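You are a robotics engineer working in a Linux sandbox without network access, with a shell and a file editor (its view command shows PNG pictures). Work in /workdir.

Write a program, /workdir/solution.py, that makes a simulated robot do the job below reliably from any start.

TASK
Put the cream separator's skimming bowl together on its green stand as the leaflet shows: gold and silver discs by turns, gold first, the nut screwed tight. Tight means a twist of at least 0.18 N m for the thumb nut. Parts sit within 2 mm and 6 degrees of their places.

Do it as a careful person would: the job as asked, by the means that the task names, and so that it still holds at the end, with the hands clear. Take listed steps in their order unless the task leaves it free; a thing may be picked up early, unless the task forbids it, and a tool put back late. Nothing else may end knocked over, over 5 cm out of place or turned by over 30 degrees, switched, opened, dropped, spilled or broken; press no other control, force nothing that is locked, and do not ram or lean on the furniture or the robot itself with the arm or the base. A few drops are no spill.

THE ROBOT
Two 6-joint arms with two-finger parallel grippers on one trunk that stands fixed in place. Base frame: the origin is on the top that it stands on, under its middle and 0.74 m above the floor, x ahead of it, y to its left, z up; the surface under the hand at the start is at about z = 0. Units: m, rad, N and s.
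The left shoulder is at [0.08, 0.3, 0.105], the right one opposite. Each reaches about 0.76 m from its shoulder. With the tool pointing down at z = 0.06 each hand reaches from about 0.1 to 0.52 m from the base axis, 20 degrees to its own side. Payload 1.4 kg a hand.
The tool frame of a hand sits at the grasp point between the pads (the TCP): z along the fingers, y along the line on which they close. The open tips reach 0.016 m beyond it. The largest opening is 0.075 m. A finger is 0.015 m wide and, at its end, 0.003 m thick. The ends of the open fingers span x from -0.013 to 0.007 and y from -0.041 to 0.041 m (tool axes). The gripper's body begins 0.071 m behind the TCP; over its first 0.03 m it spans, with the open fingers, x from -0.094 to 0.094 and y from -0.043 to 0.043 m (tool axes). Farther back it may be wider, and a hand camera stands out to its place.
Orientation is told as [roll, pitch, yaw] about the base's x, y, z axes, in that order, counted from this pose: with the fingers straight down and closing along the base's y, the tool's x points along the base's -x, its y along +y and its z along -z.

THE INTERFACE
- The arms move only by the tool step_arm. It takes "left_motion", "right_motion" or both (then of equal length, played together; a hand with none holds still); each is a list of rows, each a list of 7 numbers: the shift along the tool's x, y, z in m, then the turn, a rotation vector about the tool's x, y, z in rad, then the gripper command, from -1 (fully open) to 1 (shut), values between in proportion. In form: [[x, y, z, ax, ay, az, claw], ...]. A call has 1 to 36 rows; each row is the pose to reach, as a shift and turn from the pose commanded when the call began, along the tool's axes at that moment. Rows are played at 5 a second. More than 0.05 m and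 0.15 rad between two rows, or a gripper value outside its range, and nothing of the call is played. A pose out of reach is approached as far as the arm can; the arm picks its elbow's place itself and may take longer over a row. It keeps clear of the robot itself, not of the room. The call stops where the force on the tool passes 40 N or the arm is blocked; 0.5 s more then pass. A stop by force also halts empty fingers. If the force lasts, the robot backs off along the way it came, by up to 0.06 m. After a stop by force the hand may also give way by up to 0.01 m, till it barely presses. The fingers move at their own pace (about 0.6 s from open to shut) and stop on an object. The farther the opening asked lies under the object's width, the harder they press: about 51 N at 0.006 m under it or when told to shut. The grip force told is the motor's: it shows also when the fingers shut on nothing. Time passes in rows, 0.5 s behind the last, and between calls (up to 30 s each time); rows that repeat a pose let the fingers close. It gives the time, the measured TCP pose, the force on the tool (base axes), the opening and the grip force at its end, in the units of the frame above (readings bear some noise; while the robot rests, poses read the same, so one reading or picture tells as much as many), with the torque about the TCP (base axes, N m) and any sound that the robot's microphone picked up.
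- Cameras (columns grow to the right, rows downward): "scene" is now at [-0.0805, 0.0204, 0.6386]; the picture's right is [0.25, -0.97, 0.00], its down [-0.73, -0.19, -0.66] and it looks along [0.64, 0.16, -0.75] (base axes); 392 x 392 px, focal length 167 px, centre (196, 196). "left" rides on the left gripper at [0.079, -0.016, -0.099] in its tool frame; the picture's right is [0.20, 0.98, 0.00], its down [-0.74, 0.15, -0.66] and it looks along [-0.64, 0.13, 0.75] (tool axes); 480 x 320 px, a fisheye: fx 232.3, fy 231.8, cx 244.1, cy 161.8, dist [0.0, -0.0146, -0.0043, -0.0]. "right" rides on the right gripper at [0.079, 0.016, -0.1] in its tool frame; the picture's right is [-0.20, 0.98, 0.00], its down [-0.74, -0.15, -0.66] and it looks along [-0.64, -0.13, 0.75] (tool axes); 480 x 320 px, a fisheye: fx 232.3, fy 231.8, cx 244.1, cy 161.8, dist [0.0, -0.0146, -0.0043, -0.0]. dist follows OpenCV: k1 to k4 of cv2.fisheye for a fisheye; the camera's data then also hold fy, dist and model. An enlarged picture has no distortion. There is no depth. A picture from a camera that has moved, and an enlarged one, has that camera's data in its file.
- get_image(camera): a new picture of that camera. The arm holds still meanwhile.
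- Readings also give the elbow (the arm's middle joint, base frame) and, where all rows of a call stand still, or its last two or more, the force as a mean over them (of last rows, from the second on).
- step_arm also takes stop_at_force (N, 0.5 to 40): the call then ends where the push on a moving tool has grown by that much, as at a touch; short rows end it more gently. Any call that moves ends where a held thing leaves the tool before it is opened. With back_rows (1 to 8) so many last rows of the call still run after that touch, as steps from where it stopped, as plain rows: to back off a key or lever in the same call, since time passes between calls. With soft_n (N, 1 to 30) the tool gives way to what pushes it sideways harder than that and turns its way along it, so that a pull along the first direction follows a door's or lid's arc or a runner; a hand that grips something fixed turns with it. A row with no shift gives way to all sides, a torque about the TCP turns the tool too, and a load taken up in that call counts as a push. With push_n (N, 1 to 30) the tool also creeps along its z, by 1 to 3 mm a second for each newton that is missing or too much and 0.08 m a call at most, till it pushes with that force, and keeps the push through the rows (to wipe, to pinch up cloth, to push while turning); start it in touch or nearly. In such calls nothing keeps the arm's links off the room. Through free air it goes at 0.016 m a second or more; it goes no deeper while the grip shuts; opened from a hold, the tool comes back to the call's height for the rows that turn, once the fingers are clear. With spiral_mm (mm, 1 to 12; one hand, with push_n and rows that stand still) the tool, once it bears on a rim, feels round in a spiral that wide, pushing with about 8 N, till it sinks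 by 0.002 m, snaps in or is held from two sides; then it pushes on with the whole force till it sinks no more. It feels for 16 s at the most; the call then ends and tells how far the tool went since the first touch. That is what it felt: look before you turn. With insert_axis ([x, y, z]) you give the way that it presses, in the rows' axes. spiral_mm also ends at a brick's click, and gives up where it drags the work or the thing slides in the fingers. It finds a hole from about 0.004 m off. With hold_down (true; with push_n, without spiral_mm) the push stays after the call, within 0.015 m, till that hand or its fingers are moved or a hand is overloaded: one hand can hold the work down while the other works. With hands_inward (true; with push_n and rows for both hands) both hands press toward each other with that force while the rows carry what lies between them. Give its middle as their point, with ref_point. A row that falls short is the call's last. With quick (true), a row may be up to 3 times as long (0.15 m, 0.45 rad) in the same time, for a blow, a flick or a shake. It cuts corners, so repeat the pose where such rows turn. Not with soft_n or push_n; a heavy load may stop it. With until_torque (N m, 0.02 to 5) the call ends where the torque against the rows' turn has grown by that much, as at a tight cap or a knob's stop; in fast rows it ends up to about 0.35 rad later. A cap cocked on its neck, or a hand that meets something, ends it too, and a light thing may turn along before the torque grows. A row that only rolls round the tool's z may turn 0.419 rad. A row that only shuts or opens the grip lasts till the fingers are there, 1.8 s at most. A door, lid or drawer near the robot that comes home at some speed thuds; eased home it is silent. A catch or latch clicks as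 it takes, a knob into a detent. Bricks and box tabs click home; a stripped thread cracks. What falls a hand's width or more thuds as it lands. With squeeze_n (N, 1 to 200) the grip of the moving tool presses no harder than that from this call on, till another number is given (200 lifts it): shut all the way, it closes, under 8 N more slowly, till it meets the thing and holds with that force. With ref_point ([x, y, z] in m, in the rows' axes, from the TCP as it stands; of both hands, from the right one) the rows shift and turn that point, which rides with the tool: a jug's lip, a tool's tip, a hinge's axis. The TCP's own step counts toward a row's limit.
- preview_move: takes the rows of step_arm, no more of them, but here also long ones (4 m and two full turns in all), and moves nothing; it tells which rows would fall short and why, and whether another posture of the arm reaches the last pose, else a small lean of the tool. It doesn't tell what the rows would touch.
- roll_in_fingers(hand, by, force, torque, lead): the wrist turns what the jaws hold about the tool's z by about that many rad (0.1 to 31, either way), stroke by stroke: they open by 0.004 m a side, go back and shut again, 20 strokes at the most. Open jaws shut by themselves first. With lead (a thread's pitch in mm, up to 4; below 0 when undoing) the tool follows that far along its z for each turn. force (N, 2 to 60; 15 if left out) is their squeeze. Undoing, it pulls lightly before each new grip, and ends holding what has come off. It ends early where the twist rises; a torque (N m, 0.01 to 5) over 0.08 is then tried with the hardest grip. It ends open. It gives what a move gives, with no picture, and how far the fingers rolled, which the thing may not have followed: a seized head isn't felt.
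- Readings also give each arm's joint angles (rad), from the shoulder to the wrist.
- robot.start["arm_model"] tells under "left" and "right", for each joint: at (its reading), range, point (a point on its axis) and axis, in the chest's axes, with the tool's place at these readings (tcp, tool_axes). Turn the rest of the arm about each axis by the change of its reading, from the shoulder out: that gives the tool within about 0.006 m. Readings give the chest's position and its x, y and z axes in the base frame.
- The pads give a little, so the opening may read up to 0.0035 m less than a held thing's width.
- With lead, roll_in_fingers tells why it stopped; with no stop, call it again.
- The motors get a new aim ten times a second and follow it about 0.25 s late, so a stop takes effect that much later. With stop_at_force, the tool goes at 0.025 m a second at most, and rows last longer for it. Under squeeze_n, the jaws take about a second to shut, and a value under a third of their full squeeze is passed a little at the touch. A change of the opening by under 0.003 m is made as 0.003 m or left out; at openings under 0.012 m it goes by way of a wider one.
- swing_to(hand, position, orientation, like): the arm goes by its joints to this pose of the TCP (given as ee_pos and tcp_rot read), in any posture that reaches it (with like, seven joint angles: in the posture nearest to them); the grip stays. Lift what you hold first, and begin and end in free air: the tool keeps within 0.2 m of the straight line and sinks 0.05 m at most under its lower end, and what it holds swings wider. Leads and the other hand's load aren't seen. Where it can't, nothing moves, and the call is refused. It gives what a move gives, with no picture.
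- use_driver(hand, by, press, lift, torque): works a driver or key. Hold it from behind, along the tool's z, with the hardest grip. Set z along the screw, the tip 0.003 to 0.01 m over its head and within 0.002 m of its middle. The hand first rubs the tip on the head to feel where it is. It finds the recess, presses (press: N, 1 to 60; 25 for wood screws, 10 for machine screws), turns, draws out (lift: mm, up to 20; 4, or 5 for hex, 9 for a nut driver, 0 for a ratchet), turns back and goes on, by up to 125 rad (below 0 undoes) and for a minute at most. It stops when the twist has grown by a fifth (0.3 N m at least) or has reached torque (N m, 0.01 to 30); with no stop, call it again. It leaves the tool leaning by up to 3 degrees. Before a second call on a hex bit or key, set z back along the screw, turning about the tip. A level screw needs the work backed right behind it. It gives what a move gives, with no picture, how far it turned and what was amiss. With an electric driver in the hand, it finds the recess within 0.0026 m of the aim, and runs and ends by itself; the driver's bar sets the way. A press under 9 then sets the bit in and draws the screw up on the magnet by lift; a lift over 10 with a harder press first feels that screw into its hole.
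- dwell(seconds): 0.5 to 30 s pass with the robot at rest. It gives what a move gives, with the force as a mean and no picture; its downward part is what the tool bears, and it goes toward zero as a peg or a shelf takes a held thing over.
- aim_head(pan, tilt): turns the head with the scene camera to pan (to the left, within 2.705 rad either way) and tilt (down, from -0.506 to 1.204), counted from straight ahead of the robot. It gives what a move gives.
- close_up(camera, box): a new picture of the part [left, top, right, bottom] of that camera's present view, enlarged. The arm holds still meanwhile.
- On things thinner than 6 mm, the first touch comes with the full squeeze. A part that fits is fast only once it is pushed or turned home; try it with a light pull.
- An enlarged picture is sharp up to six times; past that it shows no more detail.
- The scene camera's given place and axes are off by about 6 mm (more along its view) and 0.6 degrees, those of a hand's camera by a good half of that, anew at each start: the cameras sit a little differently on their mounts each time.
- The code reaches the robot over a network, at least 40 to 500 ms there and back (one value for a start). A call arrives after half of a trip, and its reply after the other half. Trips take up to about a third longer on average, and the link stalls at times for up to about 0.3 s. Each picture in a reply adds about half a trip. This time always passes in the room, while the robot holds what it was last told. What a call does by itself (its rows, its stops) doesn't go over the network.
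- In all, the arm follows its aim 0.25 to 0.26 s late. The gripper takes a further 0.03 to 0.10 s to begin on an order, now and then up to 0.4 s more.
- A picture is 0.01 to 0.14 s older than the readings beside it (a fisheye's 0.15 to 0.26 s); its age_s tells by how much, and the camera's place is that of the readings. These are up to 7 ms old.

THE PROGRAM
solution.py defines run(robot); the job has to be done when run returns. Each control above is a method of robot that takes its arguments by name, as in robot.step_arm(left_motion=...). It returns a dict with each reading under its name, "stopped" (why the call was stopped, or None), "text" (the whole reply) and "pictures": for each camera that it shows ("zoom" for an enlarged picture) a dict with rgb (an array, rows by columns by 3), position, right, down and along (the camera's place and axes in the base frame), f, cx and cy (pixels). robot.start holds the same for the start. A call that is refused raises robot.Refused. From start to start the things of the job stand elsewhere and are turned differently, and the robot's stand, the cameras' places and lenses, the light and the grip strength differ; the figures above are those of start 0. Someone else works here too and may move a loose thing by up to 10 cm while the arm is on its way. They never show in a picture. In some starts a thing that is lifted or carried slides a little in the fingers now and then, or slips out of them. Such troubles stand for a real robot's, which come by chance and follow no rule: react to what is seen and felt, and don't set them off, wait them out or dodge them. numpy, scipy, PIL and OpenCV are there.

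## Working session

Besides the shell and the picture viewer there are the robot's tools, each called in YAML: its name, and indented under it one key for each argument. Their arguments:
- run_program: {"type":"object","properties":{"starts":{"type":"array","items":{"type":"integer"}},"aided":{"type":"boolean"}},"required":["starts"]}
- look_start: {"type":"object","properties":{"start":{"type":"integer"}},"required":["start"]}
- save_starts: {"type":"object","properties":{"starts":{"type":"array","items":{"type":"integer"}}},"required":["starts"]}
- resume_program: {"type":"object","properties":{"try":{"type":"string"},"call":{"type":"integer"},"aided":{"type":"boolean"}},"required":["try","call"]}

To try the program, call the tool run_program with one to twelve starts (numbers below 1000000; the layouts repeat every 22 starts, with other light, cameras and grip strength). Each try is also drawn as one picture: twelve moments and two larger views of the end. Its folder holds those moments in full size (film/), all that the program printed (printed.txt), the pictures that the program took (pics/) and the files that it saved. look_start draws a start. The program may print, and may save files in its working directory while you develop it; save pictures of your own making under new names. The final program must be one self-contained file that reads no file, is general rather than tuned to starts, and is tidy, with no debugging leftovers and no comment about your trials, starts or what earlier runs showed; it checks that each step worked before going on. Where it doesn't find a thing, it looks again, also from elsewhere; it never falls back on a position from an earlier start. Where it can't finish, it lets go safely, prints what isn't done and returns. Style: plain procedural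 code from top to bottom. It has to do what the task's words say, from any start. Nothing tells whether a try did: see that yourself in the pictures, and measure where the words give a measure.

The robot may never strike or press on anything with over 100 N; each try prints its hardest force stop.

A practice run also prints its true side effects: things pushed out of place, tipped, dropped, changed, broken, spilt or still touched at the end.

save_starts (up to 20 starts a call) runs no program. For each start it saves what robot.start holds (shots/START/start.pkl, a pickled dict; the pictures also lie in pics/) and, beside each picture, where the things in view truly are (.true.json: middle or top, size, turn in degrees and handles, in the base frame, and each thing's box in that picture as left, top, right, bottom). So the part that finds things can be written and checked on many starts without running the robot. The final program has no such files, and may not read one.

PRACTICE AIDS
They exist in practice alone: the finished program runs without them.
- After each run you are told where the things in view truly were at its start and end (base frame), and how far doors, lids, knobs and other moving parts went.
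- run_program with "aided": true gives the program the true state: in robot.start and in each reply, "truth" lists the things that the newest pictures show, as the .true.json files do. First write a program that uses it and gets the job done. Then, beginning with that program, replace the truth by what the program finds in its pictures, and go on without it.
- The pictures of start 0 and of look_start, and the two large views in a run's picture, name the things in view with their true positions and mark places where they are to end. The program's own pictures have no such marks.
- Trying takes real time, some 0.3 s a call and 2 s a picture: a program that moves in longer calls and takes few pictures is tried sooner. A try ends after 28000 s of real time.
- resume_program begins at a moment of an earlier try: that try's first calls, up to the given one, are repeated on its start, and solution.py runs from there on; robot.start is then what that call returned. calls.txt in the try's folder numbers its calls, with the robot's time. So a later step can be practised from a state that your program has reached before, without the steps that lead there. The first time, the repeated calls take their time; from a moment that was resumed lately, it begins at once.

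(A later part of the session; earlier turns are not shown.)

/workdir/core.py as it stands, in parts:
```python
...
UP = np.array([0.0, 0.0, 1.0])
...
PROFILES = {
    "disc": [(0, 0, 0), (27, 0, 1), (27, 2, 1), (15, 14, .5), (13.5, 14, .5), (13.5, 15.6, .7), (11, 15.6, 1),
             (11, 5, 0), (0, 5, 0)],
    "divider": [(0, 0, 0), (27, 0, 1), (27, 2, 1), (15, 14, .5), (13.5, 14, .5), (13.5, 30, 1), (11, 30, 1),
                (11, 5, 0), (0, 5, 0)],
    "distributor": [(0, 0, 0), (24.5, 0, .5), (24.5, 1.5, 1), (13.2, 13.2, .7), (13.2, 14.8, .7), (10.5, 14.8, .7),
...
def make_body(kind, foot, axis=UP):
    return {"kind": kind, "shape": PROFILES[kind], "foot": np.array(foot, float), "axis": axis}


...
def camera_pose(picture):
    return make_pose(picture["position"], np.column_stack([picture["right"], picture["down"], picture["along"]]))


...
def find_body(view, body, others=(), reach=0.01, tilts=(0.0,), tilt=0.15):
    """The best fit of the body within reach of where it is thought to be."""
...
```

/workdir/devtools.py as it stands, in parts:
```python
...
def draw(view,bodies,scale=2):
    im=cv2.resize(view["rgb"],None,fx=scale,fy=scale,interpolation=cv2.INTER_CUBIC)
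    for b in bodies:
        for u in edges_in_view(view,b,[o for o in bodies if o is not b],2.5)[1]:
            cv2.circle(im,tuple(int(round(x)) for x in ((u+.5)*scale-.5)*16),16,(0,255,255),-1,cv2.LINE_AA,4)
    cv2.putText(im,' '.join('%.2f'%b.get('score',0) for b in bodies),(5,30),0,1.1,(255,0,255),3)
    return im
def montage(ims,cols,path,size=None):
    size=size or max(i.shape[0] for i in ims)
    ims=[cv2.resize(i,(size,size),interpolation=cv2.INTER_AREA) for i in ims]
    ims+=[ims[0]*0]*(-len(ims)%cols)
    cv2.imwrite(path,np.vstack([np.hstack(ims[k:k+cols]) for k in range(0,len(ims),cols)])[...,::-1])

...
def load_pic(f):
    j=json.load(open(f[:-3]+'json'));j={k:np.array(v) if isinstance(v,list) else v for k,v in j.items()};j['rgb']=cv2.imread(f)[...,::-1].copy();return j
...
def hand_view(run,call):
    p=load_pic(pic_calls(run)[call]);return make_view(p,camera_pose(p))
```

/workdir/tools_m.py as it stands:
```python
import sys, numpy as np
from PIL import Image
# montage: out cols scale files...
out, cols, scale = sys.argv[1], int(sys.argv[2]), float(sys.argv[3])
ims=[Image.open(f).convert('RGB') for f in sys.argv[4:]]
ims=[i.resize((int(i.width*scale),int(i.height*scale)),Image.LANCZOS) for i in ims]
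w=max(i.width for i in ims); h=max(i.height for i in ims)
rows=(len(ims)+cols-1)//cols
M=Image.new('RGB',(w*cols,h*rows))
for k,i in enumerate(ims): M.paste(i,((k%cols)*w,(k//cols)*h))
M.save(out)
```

```bash
cd /workdir && grep -n -B22 "TROUBLE" runs/020_start44/log.txt | grep -v STATE | sed -E 's/ F \[[^]]*\]//; s/  +/ /g; s/\[ /[/g; s/ \]/]/g' | cut -c1-160 | tail -24; python - <<'E'
import re,glob
import numpy as np
# first line-up after each pick: tilt of the held part and its foot in the tool's frame
for f in sorted(glob.glob('/workdir/runs/0[12][7-901]_start*/log.txt')):
    out=[];kind=None
    for l in open(f):
        m=re.search(r'PART .* kind (\w+) .*grip \[([^]]*)\]',l)
        if m: kind=m.group(1);g=[float(x) for x in m.group(2).split()];first=True
        m=re.search(r'line up .*tilt \[([^]]*)\] foot \[([^]]*)\]',l)
        if m and kind and first:
            first=False;t=np.array(m.group(1).split(),float);ft=np.array(m.group(2).split(),float)
            L=np.radians(g[1]);h=-((ft[0]-5.5)*np.sin(L)+(ft[2]-16)*np.cos(L))  # foot's height over the corner
            out.append(f'{kind[:3]}{g[2]:+.0f}:{h+g[2]:+.1f}/{np.linalg.norm(t):.0f}')
    if out: print(f.split('/')[3],' '.join(out))
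E
```

```text
164-[198 322.0] v66 both L hood 0.83 stand 0.74 d [4.5 3.3 0.7] ax [-0.5 0.1]
165-[198 322.0] line up L w62.6 g31 lag [6.8 -5.2 7.8] miss [-7.5 0.7 124.] tilt [2.3 -0.6] foot [24.3 -0. 23.]
166-[200 323.9] v67 both L hood 0.83 stand 0.76 d [0.2 -0.6 0.] ax [-0.4 0.1]
167-[200 323.9] line up L w62.6 g31 lag [7.5 -4. 7.8] miss [-3.7 1.8 126.] tilt [1.3 -0.5] foot [24.3 -0. 22.9]
168-[202 325.8] v68 both L hood 0.80 stand 0.75 d [1. -0.8 0.3] ax [-0.3 0.1]
169-[202 325.8] line up L w62.6 g30 lag [7.3 -3.4 7.4] miss [-3.1 1. 126.9] tilt [1.1 -0.4] foot [24.3 -0. 22.9]
170-[204 328.3] v69 both L hood 0.84 stand 0.74 d [0.8 -0.5 -0.9] ax [0. 0.1]
171-[204 328.3] line up L w62.6 g30 lag [7.6 -3.9 6.6] miss [-3.9 1.6 84.] tilt [0.6 -0.5] foot [24.3 -0.1 22.9]
172-[206 330.3] v70 both L hood 0.83 stand 0.74 d [-0.2 -0.1 -0.1] ax [-0.1 0.1]
173-[206 330.3] line up L w62.6 g31 lag [7.3 -3.8 6.1] miss [-2.1 1.1 83.2] tilt [0.8 -0.1] foot [24.3 -0.1 22.9]
174-[208 332.2] v71 both L hood 0.84 stand 0.76 d [0.3 -0.5 0.2] ax [-0. 0.1]
175-[208 332.2] line up L w62.6 g31 lag [7.7 -3.6 8.3] miss [-2.9 1.1 80.4] tilt [0.9 -0.4] foot [24.3 -0.1 22.9]
176-[210 334.1] v72 both L hood 0.83 stand 0.73 d [0.2 -0.2 0.1] ax [-0.1 0.2]
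177-[210 334.1] line up L w62.6 g31 lag [7. -4.2 7.1] miss [-1.4 1.2 83.2] tilt [0.8 -0.3] foot [24.3 -0.1 22.9]
178-[212 336.1] v73 both L hood 0.84 stand 0.75 d [0.1 -0.4 -0.4] ax [-0.1 0.1]
179-[212 336.1] line up L w62.6 g30 lag [7.2 -3.9 7.8] miss [-2.1 1. 82.4] tilt [0.7 -0.4] foot [24.3 -0.1 22.9]
180-[214 338.0] v74 both L hood 0.85 stand 0.75 d [0.2 -0.5 0.4] ax [-0.1 0.1]
181-[214 338.0] line up L w62.6 g30 lag [7.4 -3.3 7.3] miss [-2.3 0.7 82.6] tilt [0.7 -0.3] foot [24.3 -0. 22.9]
182-[216 339.9] v75 both L hood 0.83 stand 0.74 d [0.4 0.1 -0.1] ax [-0.2 0.1]
183-[216 339.9] line up L w62.6 g31 lag [7.8 -3.8 7.2] miss [-2.7 0.8 82.8] tilt [0.8 -0.3] foot [24.3 -0.1 22.9]
184-[218 341.8] v76 both L hood 0.83 stand 0.74 d [0.3 -0.2 0.1] ax [-0.1 0.1]
185-[218 341.8] line up L w62.6 g30 lag [7.5 -3.9 6.6] miss [-2.2 1.2 83.] tilt [0.7 -0.2] foot [24.3 -0.1 22.9]
186:[219 343.8] TROUBLE L w62.6 g31 lag [7.2 -3.6 7.5] text the hood does not come in line with the spindle
017_start1 rin+0:-0.4/2 dis+18:-1.5/1 dis-5:-0.3/0 dis-5:+0.1/0 dis-5:-0.5/0 dis-5:-0.1/1 dis-5:+0.8/0 dis+0:+1.2/1 dis-3:-0.7/0 dis-3:-1.9/1 div+16:-1.6/1 hoo+14:+1.2/1 nut+3:+0.3/1
017_start15 rin+0:-0.6/1 dis+18:-1.0/1 dis-5:-0.1/1 dis-5:+0.1/0 dis-5:-1.1/0 dis-5:+0.5/1 dis-5:-0.2/2 dis+0:-1.0/1 dis-3:-1.4/0 dis-5:-1.6/1 div+16:-5.3/0 hoo+14:-2.1/3 nut+3:-1.1/1
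019_start30 rin+0:-0.2/1 dis+18:-0.2/1 dis-5:-0.3/0 dis-5:+1.5/1 dis-5:+1.6/1 dis-5:+0.7/0 dis-3:+0.6/0 dis-5:+1.0/0 dis+0:-0.9/0 dis-5:+0.4/0 div+16:-1.9/0 hoo+14:-0.9/1 nut+3:+1.0/0
019_start34 rin+0:-1.7/0 dis+18:+0.2/2 dis-5:+0.1/0 dis-5:+0.4/0 dis-5:-0.1/0 dis-5:-1.7/0 dis-2:+0.5/3 dis-5:-0.3/0 dis+0:-1.3/1 dis+0:-1.0/1 div+16:+0.7/0 hoo+14:-0.9/1 nut+3:-0.1/0
020_start44 rin+0:-0.6/1 dis+18:+2.0/0 dis-5:+0.3/0 dis-5:-0.8/0 dis-5:+0.5/0 dis-5:-1.2/0 dis-3:-0.0/1 dis+0:+0.6/1 dis+0:-0.4/3 dis+0:-0.2/0 div+16:+0.6/1 hoo+14:-4.9/2 hoo+14:+0.1/1 nut+3:-1.0/0
020_start53 rin+0:-0.1/3 dis+18:-1.1/1 dis-5:-1.0/1 dis-5:-0.1/1 dis-5:-0.2/0 dis-5:+0.0/0 dis-5:-0.5/0 dis-5:+0.1/0 dis+0:-0.7/1 dis+0:-1.2/1 div+16:+0.6/1 hoo+14:-0.8/2 nut+3:+0.9/0
021_start25 rin+0:+0.1/1 dis+18:+0.5/1 dis-5:-0.3/0 dis-5:+0.2/1 dis-5:-0.3/0 dis-5:-4.6/1 dis-3:-0.2/1 dis-5:+0.8/0 dis-2:-1.5/0 dis-2:-2.4/1 div+16:+0.4/0 hoo+14:+1.6/1 nut+3:+0.7/0
021_start40 rin+0:-1.2/0 dis+18:+0.5/1 dis-5:+0.1/0 dis-5:+1.5/1 dis-2:-0.3/1 dis-5:-0.0/0 dis+0:-0.9/1 dis-5:+0.0/0 dis+0:-0.3/1 dis-5:+1.2/0 div+16:+0.0/0 hoo+14:-0.3/2 nut+3:-0.6/0
021_start48 rin+0:-1.4/0 dis+18:+1.3/1 dis-5:+1.2/0 dis-5:-1.8/1 dis-5:+0.4/1 dis-5:+0.2/0 dis-5:+1.0/0 dis-5:-2.7/0 dis-3:-1.3/1 dis-5:+0.8/1 div+16:-0.3/0 hoo+14:-0.4/0 nut+3:-1.6/1
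021_start51 rin+0:-0.9/0 dis+18:+4.1/1 dis-5:-0.0/0 dis-5:+0.3/0 dis-5:+0.7/0 dis-5:+1.3/0 dis-3:-0.3/0 dis-5:-0.6/0 dis+0:-0.1/3 dis+0:-0.9/0 div+16:+0.3/0 hoo+14:-3.7/2 nut+3:-1.0/0
```

```bash
cd /workdir && cat > tmp/t5.py <<'E'
import sys;sys.path.insert(0,'/workdir')
from devtools import *
core.trace=lambda *a,**k:0
ims=[]
for inner,hole in ((25.5,14),(25,13.6),(24.5,13)):
  PROFILES['disc']=[(inner, 0, .5), (27, 0, 1), (27, 2, 1), (15, 14, .5), (13.5, 14, .5), (13.5, 15.6, .7), (11, 15.6, 1),(11, hole, .5), (inner, 0, 0)]
  for call in (218,220):
    v=hand_view('022_start20',call);g=make_body('disc',[.326,-.11,.0236],-UP)
    a=find_body(v,g,[],.03,(0,))
    print(call,round(a['score'],2),np.round(a['foot']*1e3,1),np.round(np.degrees(a['axis'][:2]),1))
    if inner==25.5: ims+=[draw(v,[a]),cv2.resize(np.clip(v['rgb']*2.2,0,255).astype(np.uint8),None,fx=2,fy=2,interpolation=cv2.INTER_CUBIC)]
montage(ims[2:],2,'tmp/a.png',800)
E
python tmp/t5.py
```

```text
218 0.68 [ 325.1 -120.6   28.6] [ 1.6 -2.5]
220 0.63 [ 324.  -118.7   28.1] [ 1.3 -2.2]
218 0.7 [ 325.1 -120.5   28.6] [ 1.6 -2.5]
220 0.64 [ 324.  -118.7   28.1] [ 1.3 -2.2]
218 0.71 [ 325.  -120.5   28.8] [ 1.4 -2.4]
220 0.69 [ 324.  -118.7   28.2] [ 1.3 -2.2]
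```

View /workdir/tmp/a.png

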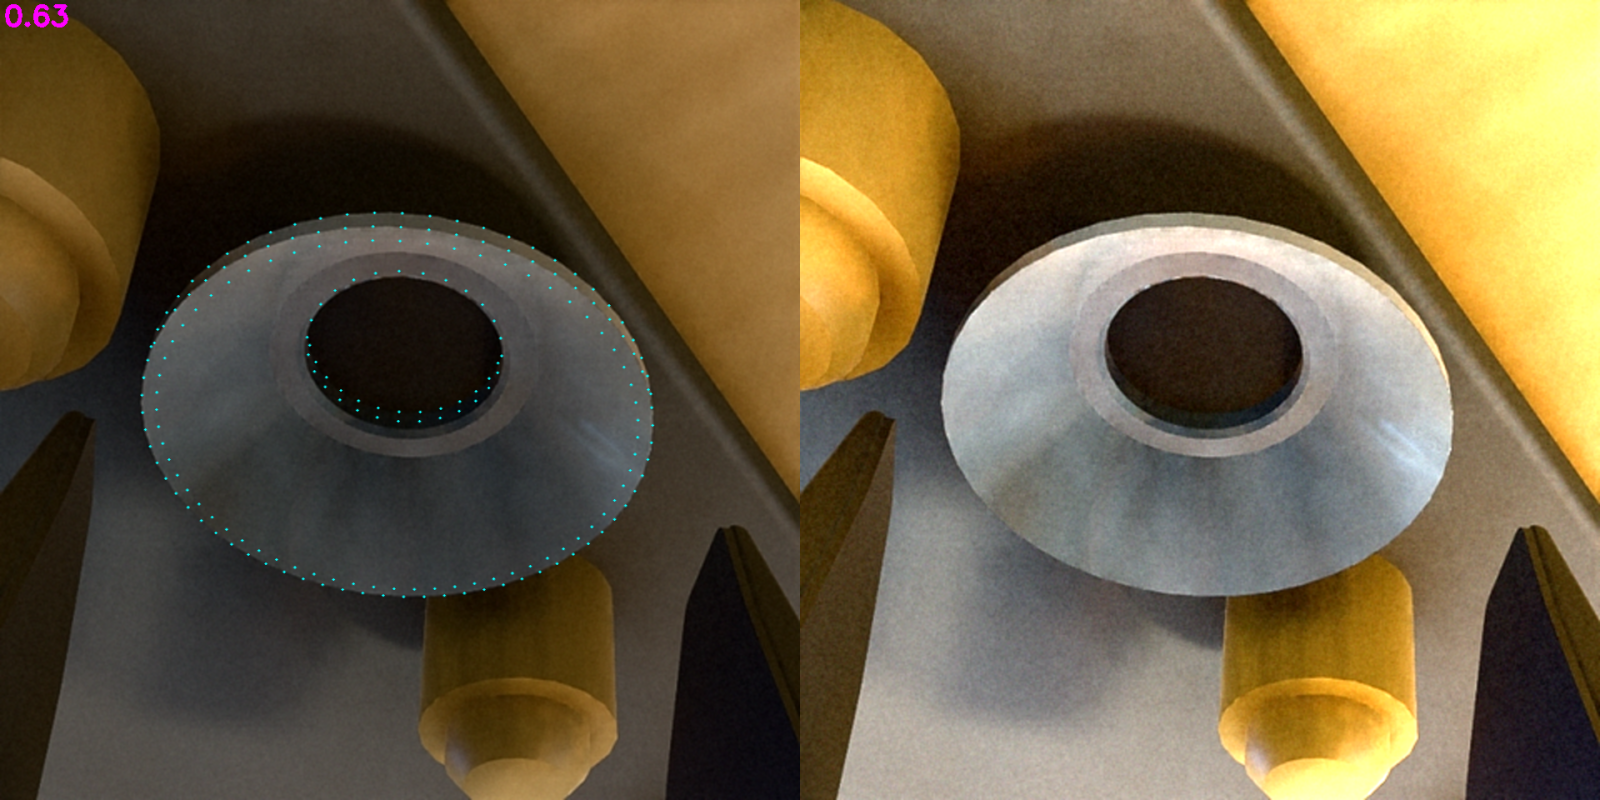

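```bash
cd /workdir && python tools_m.py tmp/a.png 1 3 runs/022_start20/pics/000_scene.png; cat runs/022_start20/pics/000_scene.json; cat src/h_run.py | sed -n 55,130p
```

```text
{"position": [-0.0881, 0.0036, 0.626], "right": [0.0502, -0.9987, 0.0], "down": [-0.8466, -0.0426, -0.5305], "along": [0.5298, 0.0266, -0.8477], "f": 195.0, "cx": 196.0, "cy": 196.0, "age_s": 0.043}        survey(robot, arms, scene)
    if not parts_like(scene, kind, metal):
        search_from_above(robot, arms, scene, kind, metal)
    require(parts_like(scene, kind, metal), f"no {metal + ' ' if metal else ''}{kind} is to be found")
    return parts_like(scene, kind, metal)


def choose(arms, scene, parts, seat):
    """The part that is best to take, with the hand and the grip for it; a hand that is at work already is preferred."""
    kind = parts[0]["kind"]
    plans = [(*plan_grip(arm, scene, part, seat + FITS[kind]["drop"]), arm, part) for part in parts for arm in arms]
    grip, merit, arm, part = max(plans, key=lambda plan: plan[1] + 0.2 * (tool_pose(plan[2])[0, 3] > 0.3))
    trace("PART", arm, kind=f"{kind} {part['metal']}", foot=part["foot"] * 1e3, tilt=np.degrees(tilt_of(part)), grip=np.r_[np.degrees(grip[:2]), np.array(grip[2:]) * 1e3] if grip else 0, merit=merit)  #dev
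    require(grip, f"the {kind} is out of reach")
    return arm, part, grip


def fit_part(robot, arm, scene, part, grip, seat):
    """Takes the part and puts it on; screws the nut tight."""
    take(robot, arm, scene, part, grip)
    if part["kind"] != "nut":
        put_on(robot, arm, scene, seat)
    elif apart(part, scene["stand"]) < 0.01:
        run_down(robot, arm, scene, part["foot"][2], seat)
    else:
        start_nut(robot, arm, scene, seat)
        run_down(robot, arm, scene, THREAD_TOP, seat)
    let_go(robot, arm)


def again(action, *arguments):
    """Does something that a mishap may cut short, beginning anew up to twice."""
    for tries_left in (2, 1, 0):
        try:
            return action(*arguments)
        except Trouble as trouble:
            trace("TROUBLE", text=f"in {action.__name__}: {trouble}")  #dev
            require(tries_left, str(trouble))


def do_step(robot, arms, scene, kind, metal, seat):
    """Gets one part onto its seat; after a mishap, looks where it has got to and tries anew."""
    astray = []
    for _ in range(7):
        arm, part, grip = choose(arms, scene, astray or again(find_parts, robot, arms, scene, kind, metal), seat)
        keep((scene, arms))  #dev
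        again(park, robot, arms[arm is arms[0]])
        try:
            fit_part(robot, arm, scene, part, grip, seat)
            found, finished = sight_on_stand(robot, arm, scene, kind, seat), True
        except Trouble as trouble:
            print(f"Trying again: {trouble}")
            trace("TROUBLE", arm, text=str(trouble))  #dev
            near_stand = apart({"foot": tool_pose(arm)[:3, 3]}, arm["stand"]) < 0.1
            again(free_hand, robot, arms, arm, scene)
            found, finished = {"score": 0.0} if near_stand or astray else None, False
        if found and not is_seated(found, metal, seat):
            found = again(inspect, robot, arm, scene, kind, seat)
        if found and is_seated(found, metal, seat) and (finished or kind != "nut"):
            scene["parts"] = [other for other in scene["parts"] if other is not part]
            return
        scene["failures"].append((arm["hand"], part, grip[0]))
        on_stand = found and found["score"] > LEAST_SCORE[kind] and found["metal"] == metal and found["foot"][2] > seat - 0.002
        astray = [dict(found, foot=found["foot"] + scene["stand"]["foot"])] if on_stand else []
        scene["parts"] = [other for other in scene["parts"] if astray and other is not part]
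    raise Trouble(f"the {kind} does not go on")


def run(robot):
    arms, scene = [make_arm(robot, hand) for hand in SIDE], {"placed": [], "parts": [], "failures": []}
    try:
        for arm in arms:
            again(calibrate_camera, robot, arm)
            again(park, robot, arm)
        for kind, metal, seat in STEPS:
            do_step(robot, arms, scene, kind, metal, seat)
```

View /workdir/tmp/a.png

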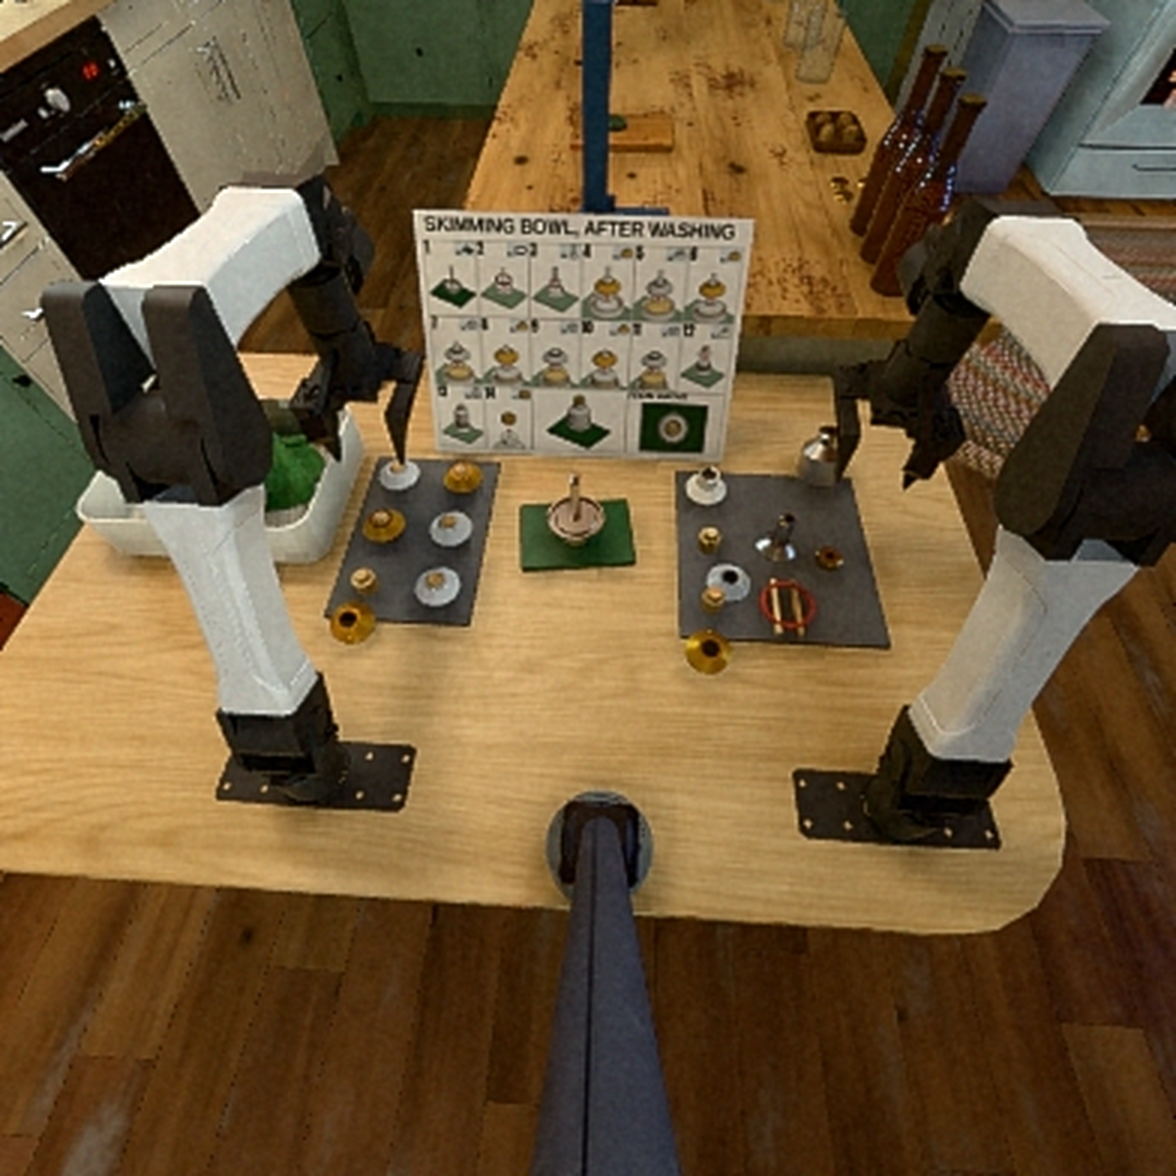

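```bash
cd /workdir && python - <<'E'
from devtools import *
p=load_pic('runs/022_start20/pics/000_scene.png');C=camera_pose(p)
def ray(u,v): return C[:3,:3]@[(u/3-196)/195,(v/3-196)/195,1]
e=C[:3,3];bl,br=[e-r*e[2]/r[2] for r in(ray(436,453),ray(722,461))];print(bl,br,np.linalg.norm(bl-br))
for z in (.2,.25,.28,.3,.32):
    a,b=[e+r*(z-e[2])/r[2] for r in(ray(414,210),ray(754,218))];print(z,a.round(3),b.round(3),np.linalg.norm(a-b).round(3))
E
cat src/e_survey.py | sed -n 60,100p | head -5; grep -n "GRIPS\[" src/*.py | cut -c1-140
```

```text
[0.52654903 0.25901583 0.        ] [ 0.53154112 -0.1612585   0.        ] 0.4203039770232866
0.2 [0.808 0.3   0.2  ] [ 0.81  -0.188  0.2  ] 0.487
0.25 [0.703 0.265 0.25 ] [ 0.704 -0.165  0.25 ] 0.43
0.28 [0.64  0.244 0.28 ] [ 0.641 -0.152  0.28 ] 0.396
0.3 [0.598 0.23  0.3  ] [ 0.599 -0.143  0.3  ] 0.373
0.32 [0.555 0.216 0.32 ] [ 0.557 -0.134  0.32 ] 0.35

def find_block(mask, size, yaws):
    """The rectangle of this size whose edge best follows the mask's edge on the map."""
    cells, fits = np.round(np.array(size[1::-1]) / MAP_CELL / 2).astype(int) * 2, []
    for yaw in yaws:
src/f_plan.py:57:    rules = GRIPS[part["kind"]]
src/f_plan.py:72:    depth = GRIPS[part["kind"]]["band"] - tips
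src/f_plan.py:109:    rules, outward = GRIPS[part["kind"]], outward_yaw(arm, part["foot"])
src/g_steps.py:36:    width = GRIPS[kind]["width"]
src/g_steps.py:61:    kind, rules = part["kind"], GRIPS[part["kind"]]
src/g_steps.py:154:    set_fingers(robot, arm, min(WIDEST, GRIPS[arm["held"]["kind"]]["width"] + 0.01))
```

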